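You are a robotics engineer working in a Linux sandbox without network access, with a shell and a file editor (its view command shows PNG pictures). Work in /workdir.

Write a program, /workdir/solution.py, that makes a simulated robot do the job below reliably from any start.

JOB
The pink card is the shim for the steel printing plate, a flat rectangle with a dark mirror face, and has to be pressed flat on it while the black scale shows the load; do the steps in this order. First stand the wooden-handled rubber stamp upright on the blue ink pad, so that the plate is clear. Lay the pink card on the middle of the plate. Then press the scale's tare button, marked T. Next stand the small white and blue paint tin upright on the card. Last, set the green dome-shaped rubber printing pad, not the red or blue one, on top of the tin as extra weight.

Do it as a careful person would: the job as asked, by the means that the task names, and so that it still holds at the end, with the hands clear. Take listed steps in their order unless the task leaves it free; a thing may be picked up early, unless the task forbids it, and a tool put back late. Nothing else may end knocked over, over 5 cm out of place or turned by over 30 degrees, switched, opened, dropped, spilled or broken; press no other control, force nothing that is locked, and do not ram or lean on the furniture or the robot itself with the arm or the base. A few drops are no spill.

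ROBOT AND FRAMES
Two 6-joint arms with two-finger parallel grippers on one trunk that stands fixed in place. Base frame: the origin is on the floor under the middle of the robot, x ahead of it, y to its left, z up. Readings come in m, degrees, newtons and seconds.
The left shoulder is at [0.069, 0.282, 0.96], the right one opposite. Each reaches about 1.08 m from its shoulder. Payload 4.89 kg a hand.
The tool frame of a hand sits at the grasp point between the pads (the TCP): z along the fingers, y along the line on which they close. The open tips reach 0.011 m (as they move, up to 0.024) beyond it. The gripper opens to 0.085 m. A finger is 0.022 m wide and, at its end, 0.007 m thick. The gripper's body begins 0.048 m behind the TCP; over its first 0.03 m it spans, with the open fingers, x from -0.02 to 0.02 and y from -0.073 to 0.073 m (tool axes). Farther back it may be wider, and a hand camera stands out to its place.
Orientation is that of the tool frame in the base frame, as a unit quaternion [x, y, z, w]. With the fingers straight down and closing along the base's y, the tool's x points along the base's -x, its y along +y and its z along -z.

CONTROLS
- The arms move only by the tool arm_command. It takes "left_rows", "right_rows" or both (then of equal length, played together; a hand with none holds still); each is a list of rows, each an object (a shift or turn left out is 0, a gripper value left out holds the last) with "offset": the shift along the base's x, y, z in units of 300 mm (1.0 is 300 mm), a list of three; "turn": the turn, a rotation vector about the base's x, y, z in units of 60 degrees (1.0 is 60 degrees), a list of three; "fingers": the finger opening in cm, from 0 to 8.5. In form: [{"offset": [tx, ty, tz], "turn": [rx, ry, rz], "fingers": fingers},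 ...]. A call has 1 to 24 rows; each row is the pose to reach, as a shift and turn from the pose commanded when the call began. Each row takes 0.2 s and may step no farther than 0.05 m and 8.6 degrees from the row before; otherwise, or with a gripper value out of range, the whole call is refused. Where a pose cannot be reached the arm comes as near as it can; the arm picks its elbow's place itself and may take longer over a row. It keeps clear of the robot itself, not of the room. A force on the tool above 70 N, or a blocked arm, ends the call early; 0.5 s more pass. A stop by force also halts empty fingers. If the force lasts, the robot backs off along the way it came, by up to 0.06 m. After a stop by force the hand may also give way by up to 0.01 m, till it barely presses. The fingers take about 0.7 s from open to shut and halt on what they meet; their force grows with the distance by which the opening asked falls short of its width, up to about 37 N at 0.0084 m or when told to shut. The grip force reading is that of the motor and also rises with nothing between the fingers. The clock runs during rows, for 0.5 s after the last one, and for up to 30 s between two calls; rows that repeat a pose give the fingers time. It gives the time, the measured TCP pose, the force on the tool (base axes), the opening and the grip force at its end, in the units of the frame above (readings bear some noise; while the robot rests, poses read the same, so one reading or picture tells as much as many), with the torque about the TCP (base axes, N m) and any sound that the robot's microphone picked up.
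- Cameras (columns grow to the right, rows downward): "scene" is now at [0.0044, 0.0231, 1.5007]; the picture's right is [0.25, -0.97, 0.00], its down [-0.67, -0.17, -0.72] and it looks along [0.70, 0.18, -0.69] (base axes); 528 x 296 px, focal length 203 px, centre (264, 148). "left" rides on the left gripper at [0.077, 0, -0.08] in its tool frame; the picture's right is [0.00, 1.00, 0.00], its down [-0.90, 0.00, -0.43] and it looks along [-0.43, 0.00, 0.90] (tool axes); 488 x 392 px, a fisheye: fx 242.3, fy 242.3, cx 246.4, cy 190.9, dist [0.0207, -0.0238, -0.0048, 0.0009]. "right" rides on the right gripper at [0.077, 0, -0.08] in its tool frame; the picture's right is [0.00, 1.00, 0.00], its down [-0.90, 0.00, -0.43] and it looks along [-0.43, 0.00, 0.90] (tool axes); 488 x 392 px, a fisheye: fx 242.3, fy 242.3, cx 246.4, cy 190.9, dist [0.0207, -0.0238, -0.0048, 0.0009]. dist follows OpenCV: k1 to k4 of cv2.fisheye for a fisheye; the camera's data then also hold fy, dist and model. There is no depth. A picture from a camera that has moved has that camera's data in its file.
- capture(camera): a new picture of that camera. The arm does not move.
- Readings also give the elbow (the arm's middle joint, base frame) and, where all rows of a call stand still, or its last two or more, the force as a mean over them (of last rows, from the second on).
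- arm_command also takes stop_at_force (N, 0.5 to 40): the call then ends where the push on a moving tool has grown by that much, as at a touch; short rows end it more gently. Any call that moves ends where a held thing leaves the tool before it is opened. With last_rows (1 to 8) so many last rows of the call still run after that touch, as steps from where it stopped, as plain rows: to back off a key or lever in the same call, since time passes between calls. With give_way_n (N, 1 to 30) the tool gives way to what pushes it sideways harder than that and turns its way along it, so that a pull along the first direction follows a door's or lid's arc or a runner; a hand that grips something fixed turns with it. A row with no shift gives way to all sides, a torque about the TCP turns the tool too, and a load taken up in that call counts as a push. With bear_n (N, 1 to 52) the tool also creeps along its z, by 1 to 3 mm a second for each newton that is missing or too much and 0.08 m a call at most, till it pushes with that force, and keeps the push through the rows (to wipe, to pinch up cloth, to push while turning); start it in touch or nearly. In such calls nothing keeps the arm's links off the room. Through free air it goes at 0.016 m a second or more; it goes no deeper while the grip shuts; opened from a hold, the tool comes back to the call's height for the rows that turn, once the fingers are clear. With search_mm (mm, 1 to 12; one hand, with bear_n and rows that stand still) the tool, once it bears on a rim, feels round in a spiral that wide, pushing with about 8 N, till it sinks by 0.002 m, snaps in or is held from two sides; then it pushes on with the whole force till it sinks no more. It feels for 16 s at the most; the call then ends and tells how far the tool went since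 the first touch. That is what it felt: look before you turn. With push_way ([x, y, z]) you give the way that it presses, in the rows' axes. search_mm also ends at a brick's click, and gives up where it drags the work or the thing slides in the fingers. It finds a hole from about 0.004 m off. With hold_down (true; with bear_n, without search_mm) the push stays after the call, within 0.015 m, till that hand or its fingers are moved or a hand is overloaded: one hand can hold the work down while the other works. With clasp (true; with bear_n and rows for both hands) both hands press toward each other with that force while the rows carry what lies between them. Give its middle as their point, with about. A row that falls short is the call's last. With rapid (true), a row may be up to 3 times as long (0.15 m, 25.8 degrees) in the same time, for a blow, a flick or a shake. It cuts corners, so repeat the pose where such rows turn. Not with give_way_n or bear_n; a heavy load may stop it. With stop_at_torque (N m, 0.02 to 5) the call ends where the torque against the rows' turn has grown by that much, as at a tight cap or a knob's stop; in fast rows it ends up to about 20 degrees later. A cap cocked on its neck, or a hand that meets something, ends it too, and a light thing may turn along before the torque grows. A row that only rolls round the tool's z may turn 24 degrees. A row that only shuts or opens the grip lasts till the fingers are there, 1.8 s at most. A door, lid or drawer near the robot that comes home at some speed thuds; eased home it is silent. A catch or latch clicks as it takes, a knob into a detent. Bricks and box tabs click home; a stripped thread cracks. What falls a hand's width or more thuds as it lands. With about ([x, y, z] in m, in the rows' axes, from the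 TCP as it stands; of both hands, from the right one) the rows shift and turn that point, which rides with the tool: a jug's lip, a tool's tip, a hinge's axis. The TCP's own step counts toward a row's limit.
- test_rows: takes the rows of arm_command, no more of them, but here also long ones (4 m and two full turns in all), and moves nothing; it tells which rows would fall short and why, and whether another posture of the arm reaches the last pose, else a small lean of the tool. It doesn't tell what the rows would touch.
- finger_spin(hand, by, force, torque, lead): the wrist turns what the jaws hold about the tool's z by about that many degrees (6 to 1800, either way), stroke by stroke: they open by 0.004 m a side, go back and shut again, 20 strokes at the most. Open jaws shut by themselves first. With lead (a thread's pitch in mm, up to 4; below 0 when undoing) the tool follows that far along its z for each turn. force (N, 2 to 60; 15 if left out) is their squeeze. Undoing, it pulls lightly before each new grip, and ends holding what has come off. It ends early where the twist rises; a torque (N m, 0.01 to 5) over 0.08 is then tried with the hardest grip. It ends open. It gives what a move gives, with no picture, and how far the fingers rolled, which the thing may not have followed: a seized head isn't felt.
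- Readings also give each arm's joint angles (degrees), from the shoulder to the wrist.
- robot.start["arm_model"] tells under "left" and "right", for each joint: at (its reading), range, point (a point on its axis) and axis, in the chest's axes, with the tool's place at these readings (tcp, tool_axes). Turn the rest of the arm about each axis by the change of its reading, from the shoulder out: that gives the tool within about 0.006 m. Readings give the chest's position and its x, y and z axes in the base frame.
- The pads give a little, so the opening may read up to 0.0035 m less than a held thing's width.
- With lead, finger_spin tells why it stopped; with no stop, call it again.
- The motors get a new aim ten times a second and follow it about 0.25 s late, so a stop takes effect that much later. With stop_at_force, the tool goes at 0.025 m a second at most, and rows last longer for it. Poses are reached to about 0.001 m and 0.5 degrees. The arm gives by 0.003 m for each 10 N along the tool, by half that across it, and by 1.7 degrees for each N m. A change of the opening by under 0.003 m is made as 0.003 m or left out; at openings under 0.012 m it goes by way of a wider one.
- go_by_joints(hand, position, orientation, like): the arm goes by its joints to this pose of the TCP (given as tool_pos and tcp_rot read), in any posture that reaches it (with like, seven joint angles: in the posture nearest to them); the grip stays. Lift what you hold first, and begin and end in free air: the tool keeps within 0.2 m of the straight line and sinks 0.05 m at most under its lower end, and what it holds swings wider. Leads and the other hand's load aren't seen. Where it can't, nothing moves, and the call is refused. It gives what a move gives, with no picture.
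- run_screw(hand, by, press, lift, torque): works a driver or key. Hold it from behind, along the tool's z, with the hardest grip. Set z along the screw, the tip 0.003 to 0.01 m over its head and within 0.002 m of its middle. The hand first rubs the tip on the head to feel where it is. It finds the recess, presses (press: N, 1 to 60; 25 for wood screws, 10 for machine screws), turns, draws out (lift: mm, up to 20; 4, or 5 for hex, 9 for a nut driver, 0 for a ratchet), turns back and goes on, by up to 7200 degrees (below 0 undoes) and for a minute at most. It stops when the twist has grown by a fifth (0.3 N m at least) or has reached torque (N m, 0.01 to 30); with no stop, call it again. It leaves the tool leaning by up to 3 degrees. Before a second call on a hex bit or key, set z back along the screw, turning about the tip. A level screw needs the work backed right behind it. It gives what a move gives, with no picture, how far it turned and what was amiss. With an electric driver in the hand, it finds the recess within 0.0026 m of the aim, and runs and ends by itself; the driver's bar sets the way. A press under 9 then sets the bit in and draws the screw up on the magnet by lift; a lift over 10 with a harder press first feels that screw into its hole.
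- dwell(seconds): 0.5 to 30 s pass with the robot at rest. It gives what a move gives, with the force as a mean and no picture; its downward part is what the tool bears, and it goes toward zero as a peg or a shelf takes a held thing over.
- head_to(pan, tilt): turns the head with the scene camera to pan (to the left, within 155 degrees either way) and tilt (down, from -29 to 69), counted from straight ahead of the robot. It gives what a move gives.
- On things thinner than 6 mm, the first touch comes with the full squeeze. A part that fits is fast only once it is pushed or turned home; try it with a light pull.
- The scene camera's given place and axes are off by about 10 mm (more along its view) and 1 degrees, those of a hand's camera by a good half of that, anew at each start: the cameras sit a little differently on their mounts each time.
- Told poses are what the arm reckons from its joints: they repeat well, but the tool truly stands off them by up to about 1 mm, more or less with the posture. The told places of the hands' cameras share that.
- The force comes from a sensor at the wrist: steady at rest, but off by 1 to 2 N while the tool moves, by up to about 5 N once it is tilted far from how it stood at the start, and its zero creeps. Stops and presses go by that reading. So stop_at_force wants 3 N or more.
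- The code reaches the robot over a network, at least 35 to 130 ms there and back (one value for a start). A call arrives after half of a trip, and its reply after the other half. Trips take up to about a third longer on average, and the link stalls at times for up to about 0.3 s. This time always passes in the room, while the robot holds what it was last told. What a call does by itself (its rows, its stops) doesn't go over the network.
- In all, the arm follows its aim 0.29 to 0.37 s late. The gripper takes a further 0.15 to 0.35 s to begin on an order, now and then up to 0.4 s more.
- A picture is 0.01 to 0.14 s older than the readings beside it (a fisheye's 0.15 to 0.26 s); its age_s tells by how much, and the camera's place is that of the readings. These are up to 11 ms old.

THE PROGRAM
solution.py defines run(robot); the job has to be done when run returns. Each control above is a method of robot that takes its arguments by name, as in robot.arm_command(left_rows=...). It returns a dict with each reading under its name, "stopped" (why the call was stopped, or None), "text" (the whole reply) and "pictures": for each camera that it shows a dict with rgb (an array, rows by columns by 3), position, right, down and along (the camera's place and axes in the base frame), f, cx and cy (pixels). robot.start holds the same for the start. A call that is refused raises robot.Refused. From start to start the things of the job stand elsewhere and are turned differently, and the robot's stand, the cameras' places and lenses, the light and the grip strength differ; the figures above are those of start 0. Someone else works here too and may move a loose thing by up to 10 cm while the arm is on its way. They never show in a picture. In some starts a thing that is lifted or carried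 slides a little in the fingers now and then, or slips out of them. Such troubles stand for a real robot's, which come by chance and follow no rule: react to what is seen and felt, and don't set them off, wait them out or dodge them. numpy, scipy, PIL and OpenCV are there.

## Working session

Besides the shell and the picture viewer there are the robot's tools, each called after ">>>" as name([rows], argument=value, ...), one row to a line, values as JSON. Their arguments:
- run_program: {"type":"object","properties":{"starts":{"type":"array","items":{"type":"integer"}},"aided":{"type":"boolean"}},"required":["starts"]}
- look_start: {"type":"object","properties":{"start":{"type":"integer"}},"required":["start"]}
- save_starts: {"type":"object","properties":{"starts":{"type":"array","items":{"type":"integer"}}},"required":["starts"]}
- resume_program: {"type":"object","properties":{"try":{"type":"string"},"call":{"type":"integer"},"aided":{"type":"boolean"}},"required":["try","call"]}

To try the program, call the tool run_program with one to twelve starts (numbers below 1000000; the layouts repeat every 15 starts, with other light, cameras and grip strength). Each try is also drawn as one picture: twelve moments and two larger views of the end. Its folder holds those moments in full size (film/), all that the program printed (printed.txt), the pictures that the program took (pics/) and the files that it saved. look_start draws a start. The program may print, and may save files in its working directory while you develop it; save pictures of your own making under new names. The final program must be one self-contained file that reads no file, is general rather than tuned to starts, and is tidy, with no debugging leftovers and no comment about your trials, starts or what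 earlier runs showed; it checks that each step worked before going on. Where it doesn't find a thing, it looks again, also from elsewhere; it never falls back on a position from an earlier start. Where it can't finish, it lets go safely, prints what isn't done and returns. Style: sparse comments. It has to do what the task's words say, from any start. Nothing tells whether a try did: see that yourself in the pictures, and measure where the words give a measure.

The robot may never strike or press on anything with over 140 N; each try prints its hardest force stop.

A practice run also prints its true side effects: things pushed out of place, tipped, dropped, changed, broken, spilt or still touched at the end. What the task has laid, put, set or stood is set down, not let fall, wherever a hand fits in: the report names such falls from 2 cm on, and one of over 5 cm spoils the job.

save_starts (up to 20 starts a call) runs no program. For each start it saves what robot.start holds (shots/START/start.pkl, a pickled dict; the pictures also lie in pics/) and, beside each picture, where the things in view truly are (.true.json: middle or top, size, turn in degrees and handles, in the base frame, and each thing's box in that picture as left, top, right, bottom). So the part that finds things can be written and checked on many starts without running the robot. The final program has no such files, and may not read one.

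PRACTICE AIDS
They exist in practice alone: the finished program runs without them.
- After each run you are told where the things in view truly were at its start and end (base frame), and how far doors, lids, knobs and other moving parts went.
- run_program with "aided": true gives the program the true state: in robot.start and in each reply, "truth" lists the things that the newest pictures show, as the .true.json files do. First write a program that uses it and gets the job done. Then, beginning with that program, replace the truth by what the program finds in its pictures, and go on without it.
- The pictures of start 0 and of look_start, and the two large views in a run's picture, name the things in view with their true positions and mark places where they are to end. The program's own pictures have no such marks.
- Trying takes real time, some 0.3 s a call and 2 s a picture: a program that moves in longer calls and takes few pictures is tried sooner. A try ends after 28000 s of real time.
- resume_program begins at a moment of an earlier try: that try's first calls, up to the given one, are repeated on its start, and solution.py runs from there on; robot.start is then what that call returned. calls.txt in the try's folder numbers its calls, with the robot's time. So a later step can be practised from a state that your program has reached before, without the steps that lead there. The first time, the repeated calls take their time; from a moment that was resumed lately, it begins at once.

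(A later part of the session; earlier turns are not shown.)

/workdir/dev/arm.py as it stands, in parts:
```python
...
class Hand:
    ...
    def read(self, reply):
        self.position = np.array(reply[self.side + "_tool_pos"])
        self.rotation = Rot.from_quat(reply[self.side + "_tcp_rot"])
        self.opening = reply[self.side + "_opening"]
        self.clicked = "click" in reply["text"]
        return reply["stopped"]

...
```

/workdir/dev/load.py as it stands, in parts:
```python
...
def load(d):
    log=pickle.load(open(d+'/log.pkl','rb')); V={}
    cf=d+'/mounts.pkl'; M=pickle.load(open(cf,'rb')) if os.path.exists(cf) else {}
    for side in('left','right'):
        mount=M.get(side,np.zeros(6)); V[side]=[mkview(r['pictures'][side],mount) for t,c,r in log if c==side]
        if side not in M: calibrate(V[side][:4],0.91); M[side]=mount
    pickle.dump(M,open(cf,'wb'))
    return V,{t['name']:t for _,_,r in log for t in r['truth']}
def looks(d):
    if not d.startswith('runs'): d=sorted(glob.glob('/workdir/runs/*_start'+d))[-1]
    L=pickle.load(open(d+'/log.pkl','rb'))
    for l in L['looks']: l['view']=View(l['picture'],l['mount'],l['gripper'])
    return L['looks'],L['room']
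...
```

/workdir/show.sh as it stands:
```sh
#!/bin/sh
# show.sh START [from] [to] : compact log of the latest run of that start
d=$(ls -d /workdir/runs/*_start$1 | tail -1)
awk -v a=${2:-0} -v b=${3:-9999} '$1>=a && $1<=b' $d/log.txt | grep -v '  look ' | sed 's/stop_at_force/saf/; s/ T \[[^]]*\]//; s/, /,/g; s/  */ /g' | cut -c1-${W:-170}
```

>>> run_program(starts=[60,62,68,72], aided=true)

```text
start 60: the program ran to its end; ended at 204 s after 104 calls; force stops 0; side effects: none; picture: runs/010_start60/film.png
truly, at the start (base frame, m): rubber stamp middle [0.65, 0.133, 0.977], turned 90.0 degrees; stamp pad top [0.908, -0.267, 0.924], turned 42.0 degrees; delivery card middle [0.683, -0.071, 0.911], turned 162.0 degrees; steel printing plate middle [0.65, 0.133, 0.933], turned 90.0 degrees; ink scale tare button middle [0.542, 0.078, 0.929], slid to -0.0 (shut 0.0, open 0.002); small enamel tin middle [0.55, 0.39, 0.946], turned 72.0 degrees; spare printing pad middle [0.47, 0.274, 0.938], turned -123.0 degrees; ink scale middle [0.628, 0.133, 0.919], turned -90.0 degrees; red ink cap middle [0.828, 0.36, 1.033], turned -82.0 degrees; thinner cap middle [0.838, 0.25, 1.033], turned -96.0 degrees; blue ink cap middle [0.828, 0.47, 1.033], turned -90.0 degrees; red ink bottle middle [0.828, 0.36, 0.974], turned -82.0 degrees
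truly, at the end (base frame, m): rubber stamp middle [0.908, -0.266, 0.963], turned 46.0 degrees; stamp pad top [0.908, -0.267, 0.924], turned 42.0 degrees; delivery card middle [0.651, 0.129, 0.939], turned -180.0 degrees; steel printing plate middle [0.65, 0.133, 0.933], turned 90.0 degrees; ink scale tare button middle [0.542, 0.078, 0.929], slid to -0.0 (shut 0.0, open 0.002); small enamel tin middle [0.55, 0.39, 0.946], turned 72.0 degrees; spare printing pad middle [0.47, 0.274, 0.938], turned -123.0 degrees; printed orange-grip toothbrush middle [0.578, -0.447, 0.923], turned -178.0 degrees; printed pink-grip toothbrush middle [0.578, -0.407, 0.923], turned 180.0 degrees; steel curing tray middle [0.578, -0.407, 0.918], turned 90.0 degrees; microfibre cloth middle [0.629, -0.811, 0.913], its own corners [[0.494, -0.673, 0.913], [0.49, -0.937, 0.913], [0.757, -0.944, 0.913], [0.76, -0.681, 0.914]], 100% lying open; printed green-grip toothbrush middle [0.578, -0.367, 0.923], turned 178.0 degrees; white mixing cup middle [0.77, 0.78, 0.95], turned 90.0 degrees
truly, parts that move: ink scale tare button slides from 0 (shut) to 2 (open) mm: -0 at the start, -0 to -0 on the way, -0 at the end; solvent spray trigger turns from 0 (shut) to 20 (open) degrees: -0 at the start, -0 to -0 on the way, -0 at the end; glass cleaner trigger turns from 0 (shut) to 20 (open) degrees: -0 at the start, -0 to -0 on the way, -0 at the end; left ink bench cupboard door turns from 0 (shut) to 94 (open) degrees: 0 at the start, 0 to 0 on the way, 0 at the end; top ink bench drawer slides from 0 (shut) to 475 (open) mm: 0 at the start, 0 to 0 on the way, 0 at the end
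the scale has moved; not done: taring the scale, standing the tin on the card, setting the green pad on the tin
calls 104, looks 31, clock 204, real 316

start 62: the program ran to its end; ended at 68 s after 32 calls; force stops 0; side effects: none; picture: runs/010_start62/film.png
truly, at the start (base frame, m): rubber stamp middle [0.6, 0.231, 0.977], turned 90.0 degrees; stamp pad top [0.588, 0.047, 0.924], turned 98.0 degrees; delivery card middle [0.458, -0.116, 0.911], turned -102.0 degrees; steel printing plate middle [0.6, 0.231, 0.933], turned 90.0 degrees; ink scale tare button middle [0.492, 0.176, 0.929], slid to -0.0 (shut 0.0, open 0.002); small enamel tin middle [0.5, 0.492, 0.946], turned -39.0 degrees; spare printing pad middle [0.613, 0.638, 0.938], turned -144.0 degrees; ink pad middle [0.552, 0.042, 0.918], turned 98.0 degrees; ink scale middle [0.578, 0.231, 0.919], turned -90.0 degrees
truly, at the end (base frame, m): rubber stamp middle [0.6, 0.231, 0.977], turned 90.0 degrees; stamp pad top [0.588, 0.047, 0.924], turned 98.0 degrees; delivery card middle [0.458, -0.116, 0.911], turned -102.0 degrees; steel printing plate middle [0.6, 0.231, 0.933], turned 90.0 degrees; ink scale tare button middle [0.492, 0.176, 0.929], slid to -0.0 (shut 0.0, open 0.002); small enamel tin middle [0.5, 0.492, 0.946], turned -39.0 degrees; spare printing pad middle [0.613, 0.638, 0.938], turned -144.0 degrees; microfibre cloth middle [0.579, -0.761, 0.913], its own corners [[0.444, -0.623, 0.913], [0.44, -0.887, 0.913], [0.707, -0.894, 0.913], [0.71, -0.631, 0.914]], 100% lying open; printed orange-grip toothbrush middle [0.528, -0.349, 0.923], turned -178.0 degrees; blue ink cap middle [0.778, 0.52, 1.033], turned -90.0 degrees; printed pink-grip toothbrush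 middle [0.528, -0.309, 0.923], turned 180.0 degrees; steel curing tray middle [0.528, -0.309, 0.918], turned 90.0 degrees; blue ink bottle middle [0.778, 0.52, 0.974], turned -90.0 degrees; solvent spray trigger middle [0.808, -0.443, 1.135], turned to -0.0 degrees (shut 0.0, open 20.0); white mixing cup middle [0.72, 0.83, 0.95], turned 90.0 degrees; red ink cap middle [0.778, 0.41, 1.033], turned -82.0 degrees
truly, parts that move: ink scale tare button slides from 0 (shut) to 2 (open) mm: -0 at the start, -0 to -0 on the way, -0 at the end; glass cleaner trigger turns from 0 (shut) to 20 (open) degrees: -0 at the start, -0 to -0 on the way, -0 at the end; solvent spray trigger turns from 0 (shut) to 20 (open) degrees: -0 at the start, -0 to -0 on the way, -0 at the end; top ink bench drawer slides from 0 (shut) to 475 (open) mm: 0 at the start, 0 to 0 on the way, 0 at the end
no clear way for the right hand; not done: standing the stamp on the ink pad, laying the card on the plate, taring the scale, standing the tin on the card, setting the green pad on the tin
calls 32, looks 14, clock 68, real 137

start 68: the program ran to its end; ended at 428 s after 244 calls; force stops 0; side effects: none; picture: runs/010_start68/film.png
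truly, at the start (base frame, m): rubber stamp middle [0.623, 0.03, 0.977], turned 90.0 degrees; stamp pad top [0.799, -0.409, 0.924], turned 17.0 degrees; delivery card middle [0.538, -0.185, 0.911], turned 98.0 degrees; steel printing plate middle [0.623, 0.03, 0.933], turned 90.0 degrees; ink scale tare button middle [0.515, -0.025, 0.929], slid to -0.0 (shut 0.0, open 0.002); small enamel tin middle [0.825, 0.398, 0.946], turned 99.0 degrees; spare printing pad middle [0.546, 0.399, 0.938], turned -25.0 degrees; thinner cap middle [0.738, 0.25, 1.033], turned -96.0 degrees; red ink cap middle [0.728, 0.36, 1.033], turned -82.0 degrees; thinner bottle middle [0.738, 0.25, 0.974], turned -96.0 degrees; red ink bottle middle [0.728, 0.36, 0.974], turned -82.0 degrees; blue ink cap middle [0.728, 0.47, 1.033], turned -90.0 degrees; stirring stick middle [0.768, 0.13, 0.988], turned 90.0 degrees; blue ink bottle middle [0.728, 0.47, 0.974], turned -90.0 degrees; stick pot middle [0.768, 0.11, 0.947], turned 90.0 degrees; ink scale middle [0.601, 0.03, 0.919], turned -90.0 degrees
truly, at the end (base frame, m): rubber stamp middle [0.798, -0.406, 0.963], turned 19.0 degrees; stamp pad top [0.799, -0.409, 0.924], turned 17.0 degrees; delivery card middle [0.623, 0.03, 0.939], turned 180.0 degrees; steel printing plate middle [0.623, 0.03, 0.933], turned 90.0 degrees; ink scale tare button middle [0.515, -0.025, 0.929], slid to -0.0 (shut 0.0, open 0.002); small enamel tin middle [0.647, -0.087, 0.956], turned 85.0 degrees; spare printing pad middle [0.726, -0.031, 0.954], turned -51.0 degrees; printed orange-grip toothbrush middle [0.551, -0.55, 0.923], turned -178.0 degrees; printed pink-grip toothbrush middle [0.551, -0.51, 0.923], turned 180.0 degrees; steel curing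 tray middle [0.551, -0.51, 0.918], turned 90.0 degrees; printed green-grip toothbrush middle [0.551, -0.47, 0.923], turned 178.0 degrees; microfibre cloth middle [0.529, -0.811, 0.913], its own corners [[0.394, -0.673, 0.913], [0.39, -0.937, 0.913], [0.657, -0.944, 0.913], [0.66, -0.681, 0.914]], 100% lying open; glass cleaner trigger middle [0.778, -0.643, 1.135], turned to -0.0 degrees (shut 0.0, open 20.0); solvent spray trigger middle [0.758, -0.493, 1.135], turned to -0.0 degrees (shut 0.0, open 20.0); blue ink cap middle [0.728, 0.47, 1.033], turned -90.0 degrees; white mixing cup middle [0.67, 0.78, 0.95], turned 90.0 degrees
truly, parts that move: ink scale tare button slides from 0 (shut) to 2 (open) mm: -0 at the start, -0 to 1.5 on the way, -0 at the end; glass cleaner trigger turns from 0 (shut) to 20 (open) degrees: -0 at the start, -0 to -0 on the way, -0 at the end; solvent spray trigger turns from 0 (shut) to 20 (open) degrees: -0 at the start, -0 to -0 on the way, -0 at the end; top ink bench drawer slides from 0 (shut) to 475 (open) mm: 0 at the start, 0 to 0 on the way, 0 at the end
the stamp has moved
the stamp has moved
the stamp has moved
the stamp has moved
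the tin has moved
the tin is not where it was
the green pad is not where it was
the fingers did not close on the green pad
the green pad has moved
the fingers did not close on the green pad
the green pad is not where it was
the green pad has moved
the green pad does not stand on the tin; not done: setting the green pad on the tin
calls 244, looks 77, clock 428, real 710

start 72: the program ran to its end; ended at 301 s after 156 calls; force stops 0; side effects: none; picture: runs/010_start72/film.png
truly, at the start (base frame, m): rubber stamp middle [0.55, -0.019, 0.977], turned 90.0 degrees; stamp pad top [0.5, -0.245, 0.924], turned -41.0 degrees; delivery card middle [0.359, -0.316, 0.911], turned -75.0 degrees; steel printing plate middle [0.55, -0.019, 0.933], turned 90.0 degrees; ink scale tare button middle [0.442, -0.074, 0.929], slid to -0.0 (shut 0.0, open 0.002); small enamel tin middle [0.57, 0.234, 0.946], turned -148.0 degrees; spare printing pad middle [0.334, 0.009, 0.938], turned 83.0 degrees; ink pad middle [0.524, -0.218, 0.918], turned -41.0 degrees; printed green-grip toothbrush middle [0.478, -0.519, 0.923], turned 178.0 degrees; ink scale middle [0.528, -0.019, 0.919], turned -90.0 degrees; solvent spray trigger middle [0.758, -0.493, 1.135], turned to -0.0 degrees (shut 0.0, open 20.0); thinner cap middle [0.738, 0.25, 1.033], turned -96.0 degrees; printed pink-grip toothbrush middle [0.478, -0.559, 0.923], turned 180.0 degrees; steel curing tray middle [0.478, -0.559, 0.918], turned 90.0 degrees; red ink cap middle [0.728, 0.36, 1.033], turned -82.0 degrees; stirring stick middle [0.768, 0.13, 0.988], turned 90.0 degrees
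truly, at the end (base frame, m): rubber stamp middle [0.497, -0.244, 0.963], turned 136.0 degrees; stamp pad top [0.5, -0.245, 0.924], turned -41.0 degrees; delivery card middle [0.55, -0.019, 0.939], turned 0.0 degrees; steel printing plate middle [0.55, -0.019, 0.933], turned 90.0 degrees; ink scale tare button middle [0.442, -0.074, 0.929], slid to -0.0 (shut 0.0, open 0.002); small enamel tin middle [0.551, -0.018, 0.976], turned -148.0 degrees; spare printing pad middle [0.554, -0.019, 1.04], turned 83.0 degrees; printed orange-grip toothbrush middle [0.478, -0.599, 0.923], turned -178.0 degrees; printed pink-grip toothbrush middle [0.478, -0.559, 0.923], turned 180.0 degrees; steel curing tray middle [0.478, -0.559, 0.918], turned 90.0 degrees; printed green-grip toothbrush middle [0.478, -0.519, 0.923], turned 178.0 degrees; microfibre cloth middle [0.529, -0.811, 0.913], its own corners [[0.394, -0.673, 0.913], [0.39, -0.937, 0.913], [0.657, -0.944, 0.913], [0.66, -0.681, 0.914]], 100% lying open; glass cleaner trigger middle [0.778, -0.643, 1.135], turned to -0.0 degrees (shut 0.0, open 20.0); solvent spray trigger middle [0.758, -0.493, 1.135], turned to -0.0 degrees (shut 0.0, open 20.0); blue ink cap middle [0.728, 0.47, 1.033], turned -90.0 degrees; white mixing cup middle [0.67, 0.78, 0.95], turned 90.0 degrees
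truly, parts that move: ink scale tare button slides from 0 (shut) to 2 (open) mm: -0 at the start, -0 to 1.4 on the way, -0 at the end; solvent spray trigger turns from 0 (shut) to 20 (open) degrees: -0 at the start, -0 to -0 on the way, -0 at the end; glass cleaner trigger turns from 0 (shut) to 20 (open) degrees: -0 at the start, -0 to -0 on the way, -0 at the end; top ink bench drawer slides from 0 (shut) to 475 (open) mm: 0 at the start, 0 to 0 on the way, 0 at the end; left ink bench cupboard door turns from 0 (shut) to 94 (open) degrees: 0 at the start, 0 to 0 on the way, 0 at the end
the card has moved
calls 156, looks 46, clock 301, real 448
```

```bash
cd /workdir; W=150 ./show.sh 68 | grep -v ' cmd .*{} .*op 0.08' | awk '$1>140'; echo; W=150 ./show.sh 68 30 75 | grep SEE
```

```text
144 249.5 SEE tin True [0.8252 0.3982 0.91 ] 0.0 err [0.2 0.2] 0.0 true [0.825 0.398 0.946] tilt 0 0.0s
146 253.4 cmd left 10 {'saf': 5} [0.8253,0.3989,0.9547] F [0.1,0.5,0.1] op 0.085 0.0 
147 253.4 SEE tin True [0.8206 0.3921 0.91 ] 0.0 err [-4.4 -5.9] 0.0 true [0.825 0.398 0.946] tilt 0 0.0s
147 253.4 RAISED in pick Setback('the tin has moved')
147 253.4 LET_GO
147 253.4 FIND tin
148 253.4 SEE tin True [0.8196 0.3922 0.91 ] 0.0 err [-5.4 -5.8] 0.0 true [0.825 0.398 0.946] tilt 0 0.0s
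148 253.4 PICK tin card
151 260.8 SEE tin True [0.8259 0.3983 0.91 ] 0.0 err [0.9 0.3] 0.0 true [0.825 0.398 0.946] tilt 0 0.0s
153 264.8 cmd left 11 {'saf': 5} [0.8261,0.3983,0.9552] F [0.9,0.9,0.2] op 0.085 0.0 
154 264.8 SEE tin True [0.8272 0.3984 0.91 ] 0.0 err [2.2 0.4] 0.0 true [0.825 0.398 0.946] tilt 0 0.0s
155 266.8 cmd left 3 {} [0.8261,0.3982,0.9554] F [0.3,0.8,1.0] op 0.0737 31.2 
155 266.8 PUT left tin card
156 269.0 cmd left 6 {} [0.8266,0.3986,1.0875] F [-0.2,0.4,-3.2] op 0.0737 30.6 
157 274.6 cmd left 24 {} [0.5314,0.2817,1.0146] F [0.2,0.4,-3.3] op 0.0737 30.7 
158 278.5 cmd left 16 {} [0.6248,0.0303,1.0102] F [0.3,0.9,-2.0] op 0.0737 30.8 
159 278.5 SEE card True [0.6235 0.0298 0.938 ] 0.0 err [0.5 0.8] 0.0 true [0.623 0.029 0.939] tilt 0 0.1s
160 280.3 cmd left 4 {'saf': 4.5} [0.6251,0.0304,0.9905] F [-0.2,0.4,-2.4] op 0.0737 30.9 
161 282.3 cmd left 12 {'saf': 4.5} [0.625,0.0299,0.9854] F [0.0,0.8,-2.1] op 0.0737 31.3 STOP stopped in row 7 (left hand): the force on the tool chan
163 285.6 FIND tin
164 285.6 SEE tin True [0.6262 0.0304 0.9395] -0.0 err [2.2 0.4] 0.0 true [0.624 0.03 0.976] tilt 0 0.0s
164 285.6 STAND green pad tin
164 285.6 FIND tin
165 285.6 SEE tin True [0.6262 0.0304 0.9395] -0.0 err [2.2 0.4] 0.0 true [0.624 0.03 0.976] tilt 0 0.0s
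165 285.6 PICK green pad tin
168 292.5 SEE green pad True [0.5483 0.4003 0.91 ] 0.0 err [2.3 1.3] 0.0 true [0.546 0.399 0.938] tilt 0 0.0s
170 296.5 cmd left 11 {'saf': 5} [0.5488,0.3999,0.9375] F [0.4,0.0,0.2] op 0.0846 0.0 
171 296.5 SEE green pad True [0.548 0.4003 0.91 ] 0.0 err [2. 1.3] 0.0 true [0.546 0.399 0.938] tilt 0 0.0s
172 298.7 cmd left 3 {} [0.5485,0.4002,0.9407] F [-1.6,0.2,7.9] op 0.0523 28.3 
172 298.7 PUT left green pad tin
173 299.9 cmd left 1 {} [0.5485,0.4,0.9515] F [-1.0,-0.1,-1.6] op 0.0519 26.0 
174 305.4 cmd left 24 {} [0.6039,0.0623,1.0568] F [-0.5,0.8,-0.7] op 0.0488 27.5 
175 306.6 cmd left 2 {} [0.6274,0.0302,1.0673] F [-0.6,1.0,-1.4] op 0.048 26.5 
176 306.6 SEE tin True [ 0.6472 -0.0172 0.938 ] -0.0 err [ 2.2 -4.2] 0.0 true [ 0.645 -0.013 0.975] tilt 7 0.0s
177 308.9 cmd left 7 {} [0.6475,-0.0175,1.0655] F [-0.9,0.4,0.0] op 0.048 26.3 
178 308.9 SEE tin False [ 0.6472 -0.0172 0.938 ] -0.0 err [ 0.2 68.8] 0.0 true [ 0.647 -0.086 0.956] tilt 18 0.1s
179 310.9 cmd left 5 {} [0.7106,-0.0346,1.0655] F [-0.1,0.7,-1.0] op 0.048 26.4 
180 310.9 SEE tin False [ 0.6472 -0.0172 0.938 ] -0.0 err [ 0.2 68.8] 0.0 true [ 0.647 -0.086 0.956] tilt 18 0.0s
180 310.9 RAISED in put Setback('the tin is not where it was')
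180 310.9 LET_GO
181 313.6 cmd left 24 {'saf': 4} [0.7106,-0.0347,1.02] F [0.3,0.6,-0.5] op 0.0386 0.0 STOP stopped in row 10 (left hand): the held thing left the tool
182 319.4 cmd left 24 {'saf': 4} [0.7103,-0.0348,0.9863] F [0.6,0.3,0.3] op 0.0425 1.3 STOP stopped in row 24 (left hand): the force on the tool chang
183 320.9 cmd left 24 {'saf': 6} [0.7104,-0.0349,0.9859] F [1.0,0.0,-0.1] op 0.0425 2.0 STOP stopped in row 4 (left hand): the force on the tool chang
185 324.4 FIND green pad
186 324.4 SEE green pad True [ 0.7305 -0.0392 0.91 ] -29.9 err [ 7.5 -1.2] 0.0 true [ 0.723 -0.038 0.954] tilt 27 0.2s
186 324.4 PICK green pad tin
192 344.1 SEE green pad False [ 0.7305 -0.0392 0.91 ] -29.9 err [ 7.5 -1.2] 0.0 true [ 0.723 -0.038 0.954] tilt 27 0.2s
192 344.1 RAISED in pick Setback('the green pad is not where it was')
192 344.1 LET_GO
192 344.1 FIND green pad
193 344.1 SEE green pad False [ 0.7305 -0.0392 0.91 ] -29.9 err [ 7.5 -1.2] 0.0 true [ 0.723 -0.038 0.954] tilt 27 0.2s
195 350.6 SEE green pad True [ 0.7241 -0.0326 0.91 ] -29.9 err [1.1 5.4] 0.0 true [ 0.723 -0.038 0.954] tilt 27 0.0s
195 350.6 PICK green pad tin
198 355.5 SEE green pad True [ 0.7243 -0.0363 0.91 ] -29.9 err [1.3 1.7] 0.0 true [ 0.723 -0.038 0.954] tilt 27 0.0s
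200 359.4 cmd right 10 {'saf': 5} [0.7239,-0.0363,0.9378] F [0.0,0.4,0.7] op 0.085 0.5 
201 359.4 SEE green pad True [ 0.725 -0.0373 0.91 ] -29.9 err [1. 4.7] 0.0 true [ 0.724 -0.042 0.954] tilt 31 0.1s
202 361.4 cmd right 3 {} [0.7263,-0.0391,0.9418] F [4.8,-5.5,8.8] op 0.0675 30.8 
202 361.4 RAISED in pick Setback('the fingers did not close on the green pad')
202 361.4 LET_GO
203 362.6 cmd right 9 {'saf': 4} [0.7265,-0.0393,0.9418] F [1.5,0.6,0.2] op 0.0675 30.1 STOP stopped in row 3 (right hand): the force on the tool chan
205 365.9 FIND green pad
206 365.9 SEE green pad True [ 0.7245 -0.0375 0.91 ] -29.7 err [0.5 2.5] 0.0 true [ 0.724 -0.04 0.953] tilt 27 0.0s
206 365.9 PICK green pad tin
209 369.1 SEE green pad True [ 0.7243 -0.0379 0.91 ] -29.7 err [0.3 2.1] 0.0 true [ 0.724 -0.04 0.953] tilt 27 0.0s
211 373.1 cmd right 10 {'saf': 5} [0.7242,-0.0372,0.9385] F [0.2,0.1,0.3] op 0.085 0.5 
212 373.1 SEE green pad True [ 0.7285 -0.0436 0.91 ] -29.7 err [2.5 3.4] 0.0 true [ 0.726 -0.047 0.953] tilt 37 0.1s
212 373.1 RAISED in pick Setback('the green pad has moved')
212 373.1 LET_GO
212 373.1 FIND green pad
213 373.1 SEE green pad True [ 0.7286 -0.0439 0.91 ] -29.7 err [2.6 3.1] 0.0 true [ 0.726 -0.047 0.953] tilt 37 0.1s
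213 373.1 PICK green pad tin
217 377.3 SEE green pad True [ 0.7252 -0.037 0.91 ] -29.7 err [1.2 2. ] 0.0 true [ 0.724 -0.039 0.953] tilt 27 0.1s
219 381.4 cmd right 11 {'saf': 5} [0.725,-0.0367,0.9376] F [-0.2,0.6,0.5] op 0.085 0.4 
220 381.4 SEE green pad True [ 0.7251 -0.037 0.91 ] -29.7 err [1.1 2. ] 0.0 true [ 0.724 -0.039 0.953] tilt 27 0.0s
221 383.3 cmd right 3 {} [0.7255,-0.0373,0.939] F [2.9,-0.3,2.3] op 0.0651 31.0 
221 383.3 RAISED in pick Setback('the fingers did not close on the green pad')
221 383.3 LET_GO
222 384.6 cmd right 9 {'saf': 4} [0.7259,-0.0377,0.9388] F [2.1,0.3,0.2] op 0.064 30.7 STOP stopped in row 3 (right hand): the force on the tool chang
224 387.8 FIND green pad
225 387.8 SEE green pad True [ 0.7269 -0.0288 0.91 ] -29.7 err [0.9 2.2] 0.0 true [ 0.726 -0.031 0.954] tilt 29 0.0s
225 387.8 PICK green pad tin
230 399.6 SEE green pad True [ 0.7153 -0.0293 0.91 ] -29.7 err [-10.7 1.7] 0.0 true [ 0.726 -0.031 0.954] tilt 29 0.0s
232 403.5 cmd right 10 {'saf': 5} [0.715,-0.0286,0.9379] F [0.0,0.3,0.5] op 0.085 0.0 
233 403.5 SEE green pad False [ 0.7153 -0.0293 0.91 ] -29.7 err [-10.7 1.7] 0.0 true [ 0.726 -0.031 0.954] tilt 29 0.2s
233 403.5 RAISED in pick Setback('the green pad is not where it was')
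233 403.5 LET_GO
233 403.5 FIND green pad
234 403.5 SEE green pad False [ 0.7153 -0.0293 0.91 ] -29.7 err [-10.7 1.7] 0.0 true [ 0.726 -0.031 0.954] tilt 29 0.2s
237 411.3 SEE green pad True [ 0.728 -0.0252 0.91 ] -29.7 err [2. 5.8] 0.0 true [ 0.726 -0.031 0.954] tilt 29 0.0s
237 411.3 PICK green pad tin
240 418.2 SEE green pad True [ 0.7154 -0.0295 0.91 ] -29.7 err [-10.6 1.5] 0.0 true [ 0.726 -0.031 0.954] tilt 29 0.0s
240 418.2 RAISED in pick Setback('the green pad has moved')
240 418.2 LET_GO
240 418.2 FIND green pad
241 418.2 SEE green pad True [ 0.7149 -0.0295 0.91 ] -29.7 err [-11.1 1.5] 0.0 true [ 0.726 -0.031 0.954] tilt 29 0.0s
241 418.2 RAISED in stand Unfinished('the green pad does not stand on the tin')
241 418.2 LET_GO

 30 41.1 SEE scale True [0.6232 0.0301 0.938 ] 0.1 err [0.2 0.1] 0.1 true [0.623 0.03 0.933] tilt 0 1.6s
 30 41.1 SEE ink pad True [ 0.7972 -0.403 0.91 ] 17.5 err [-1.8 6. ] 0.5 true [ 0.799 -0.409 0.924] tilt None 0.4s
 30 41.1 SEE card True [ 0.5394 -0.1846 0.91 ] 97.9 err [1.4 0.4] -0.1 true [ 0.538 -0.185 0.911] tilt 0 0.3s
 30 41.1 SEE stamp True [0.6229 0.03 0.938 ] 89.6 err [-0.1 0. ] -0.4 true [0.623 0.03 0.977] tilt 0 0.3s
 30 41.1 SEE tin True [0.8272 0.3991 0.91 ] 0.0 err [2.2 1.1] 0.0 true [0.825 0.398 0.946] tilt 0 0.4s
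 30 41.1 SEE green pad True [0.5466 0.4004 0.91 ] 0.0 err [0.6 1.4] 0.0 true [0.546 0.399 0.938] tilt 0 0.2s
 33 63.2 SEE ink pad True [ 0.7978 -0.406 0.91 ] 17.1 err [-1.2 3. ] 0.1 true [ 0.799 -0.409 0.924] tilt None 0.2s
 37 72.2 SEE stamp True [0.623 0.0318 0.938 ] 89.0 err [-0. 1.8] -1.0 true [0.623 0.03 0.977] tilt 0 0.1s
 40 76.2 SEE stamp True [0.6229 0.032 0.938 ] 93.1 err [-0.1 2. ] 3.1 true [0.623 0.03 0.977] tilt 0 0.2s
 41 76.2 SEE stamp True [0.623 0.0318 0.938 ] 87.4 err [0. 1.8] -2.6 true [0.623 0.03 0.977] tilt 0 0.2s
 45 80.2 SEE stamp True [0.6227 0.0315 0.938 ] 90.8 err [-0.3 1.5] 0.8 true [0.623 0.03 0.977] tilt 0 0.1s
 48 84.3 SEE stamp True [0.6227 0.0316 0.938 ] 88.0 err [-0.3 1.6] -2.0 true [0.623 0.03 0.977] tilt 0 0.1s
 49 84.3 SEE stamp True [0.6231 0.0317 0.938 ] 91.9 err [0.1 1.7] 1.9 true [0.623 0.03 0.977] tilt 0 0.1s
 53 88.3 SEE stamp True [0.6232 0.0321 0.938 ] 89.2 err [0.2 2.1] -0.8 true [0.623 0.03 0.977] tilt 0 0.1s
 56 92.2 SEE stamp True [0.6222 0.0318 0.938 ] 93.3 err [-0.8 1.8] 3.3 true [0.623 0.03 0.977] tilt 0 0.1s
 57 92.2 SEE stamp True [0.6225 0.0319 0.938 ] 93.4 err [-0.5 1.9] 3.4 true [0.623 0.03 0.977] tilt 0 0.1s
 61 96.0 SEE stamp True [0.6228 0.0318 0.938 ] 91.9 err [-0.2 1.8] 1.9 true [0.623 0.03 0.977] tilt 0 0.1s
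 64 100.2 SEE stamp True [0.6225 0.0318 0.938 ] 94.6 err [-0.5 1.8] 4.6 true [0.623 0.03 0.977] tilt 0 0.2s
 65 100.2 SEE stamp True [0.6225 0.0318 0.938 ] 92.5 err [-0.5 1.8] 2.5 true [0.623 0.03 0.977] tilt 0 0.1s
 69 104.1 SEE stamp True [0.6225 0.0316 0.938 ] 91.1 err [-0.5 1.6] 1.1 true [0.623 0.03 0.977] tilt 0 0.1s
 72 108.1 SEE stamp True [0.6232 0.0318 0.938 ] 91.9 err [0.2 1.8] 1.9 true [0.623 0.03 0.977] tilt 0 0.2s
```

View /workdir/runs/010_start68/film.png

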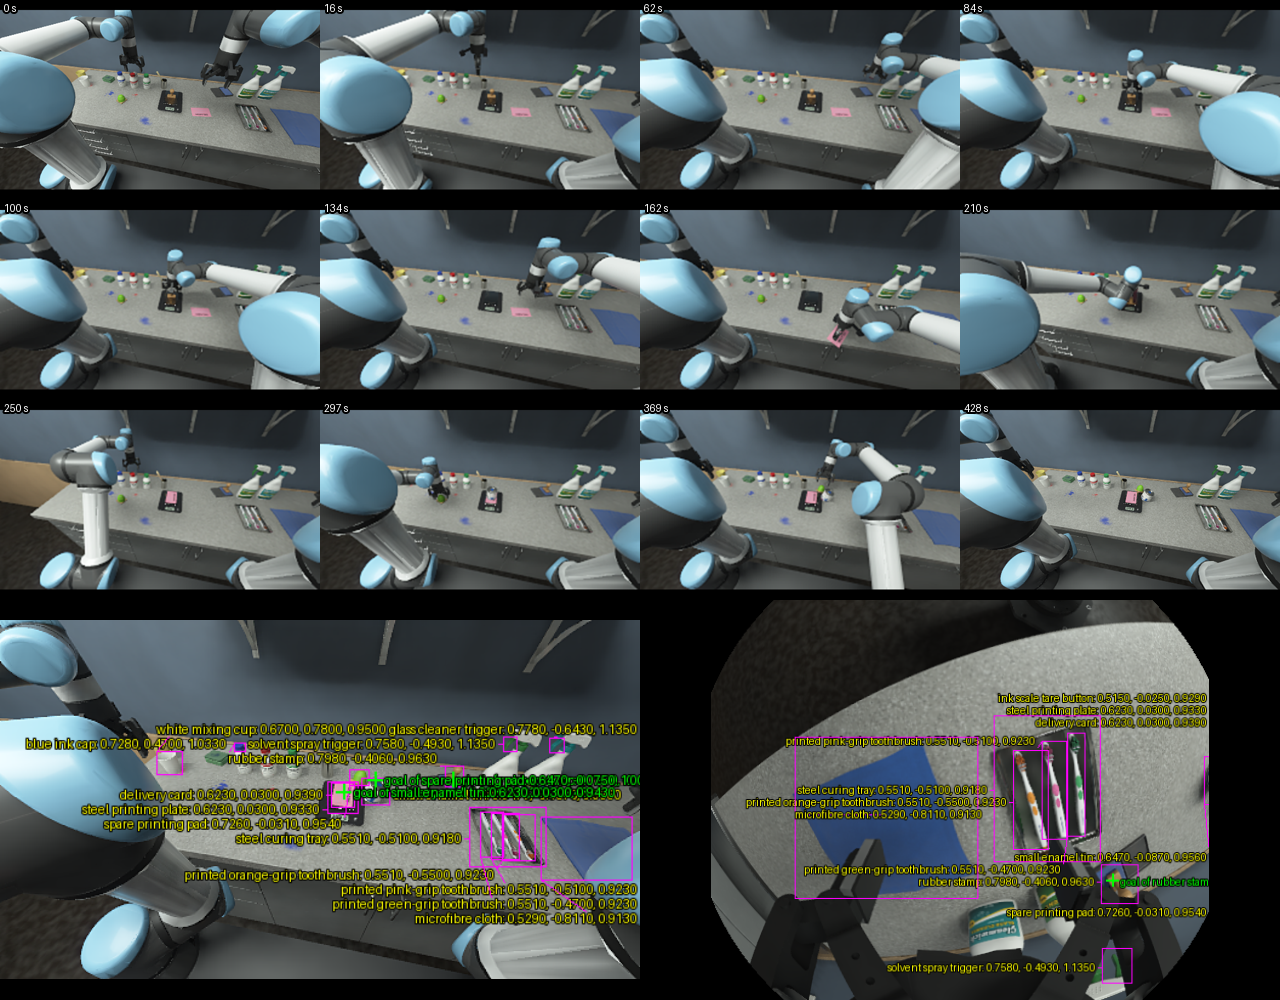

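```bash
cd /workdir && cat dev/t1.py; python3 dev/t1.py 68 171 176 178 180 186 201; python3 - <<'E'
exec(open('/workdir/dev/load.py').read())
L,_=looks('68')
for l in L:
    if l['n'] in (171,176,178,180,186):
        print(l['n'],l['position'],l['quat'],{k:(t.get('centre'),t.get('tilt')) for k,t in l['truth'].items() if k in('spare printing pad','small enamel tin')})
E
```

```text
exec(open('dev/load.py').read())
L,R=looks(sys.argv[1]); want=list(map(int,sys.argv[2:]))
ims=[]
for l in L:
    if l['n'] in want:
        im=np.ascontiguousarray(l['view'].rgb[:,:,::-1]); cv2.putText(im,str(l['n']),(4,18),0,0.6,(0,255,255),2); ims.append(cv2.resize(im,None,fx=0.8,fy=0.8,interpolation=cv2.INTER_AREA))
sheet(ims,4)
171 [0.5488 0.3999 0.9375] [-0.129   0.9917  0.001   0.    ] {'small enamel tin': ([0.624, 0.03, 0.976], 0), 'spare printing pad': ([0.546, 0.399, 0.938], 0)}
176 [0.6274 0.0302 1.0673] [-0.1299  0.9915  0.001  -0.002 ] {'small enamel tin': ([0.645, -0.013, 0.975], 7), 'spare printing pad': ([0.634, 0.032, 1.046], 0)}
178 [ 0.6475 -0.0175  1.0655] [ 0.131   0.9914  0.001  -0.002 ] {'small enamel tin': ([0.647, -0.086, 0.956], 18), 'spare printing pad': ([0.654, -0.019, 1.045], 0)}
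180 [ 0.7106 -0.0346  1.0655] [ 0.131   0.9914  0.001  -0.002 ] {'small enamel tin': ([0.647, -0.086, 0.956], 18), 'spare printing pad': ([0.717, -0.036, 1.044], 0)}
186 [ 0.7104 -0.0351  1.0558] [ 0.131   0.9914  0.002  -0.001 ] {'small enamel tin': ([0.647, -0.087, 0.956], 18), 'spare printing pad': ([0.723, -0.038, 0.954], 27)}
```

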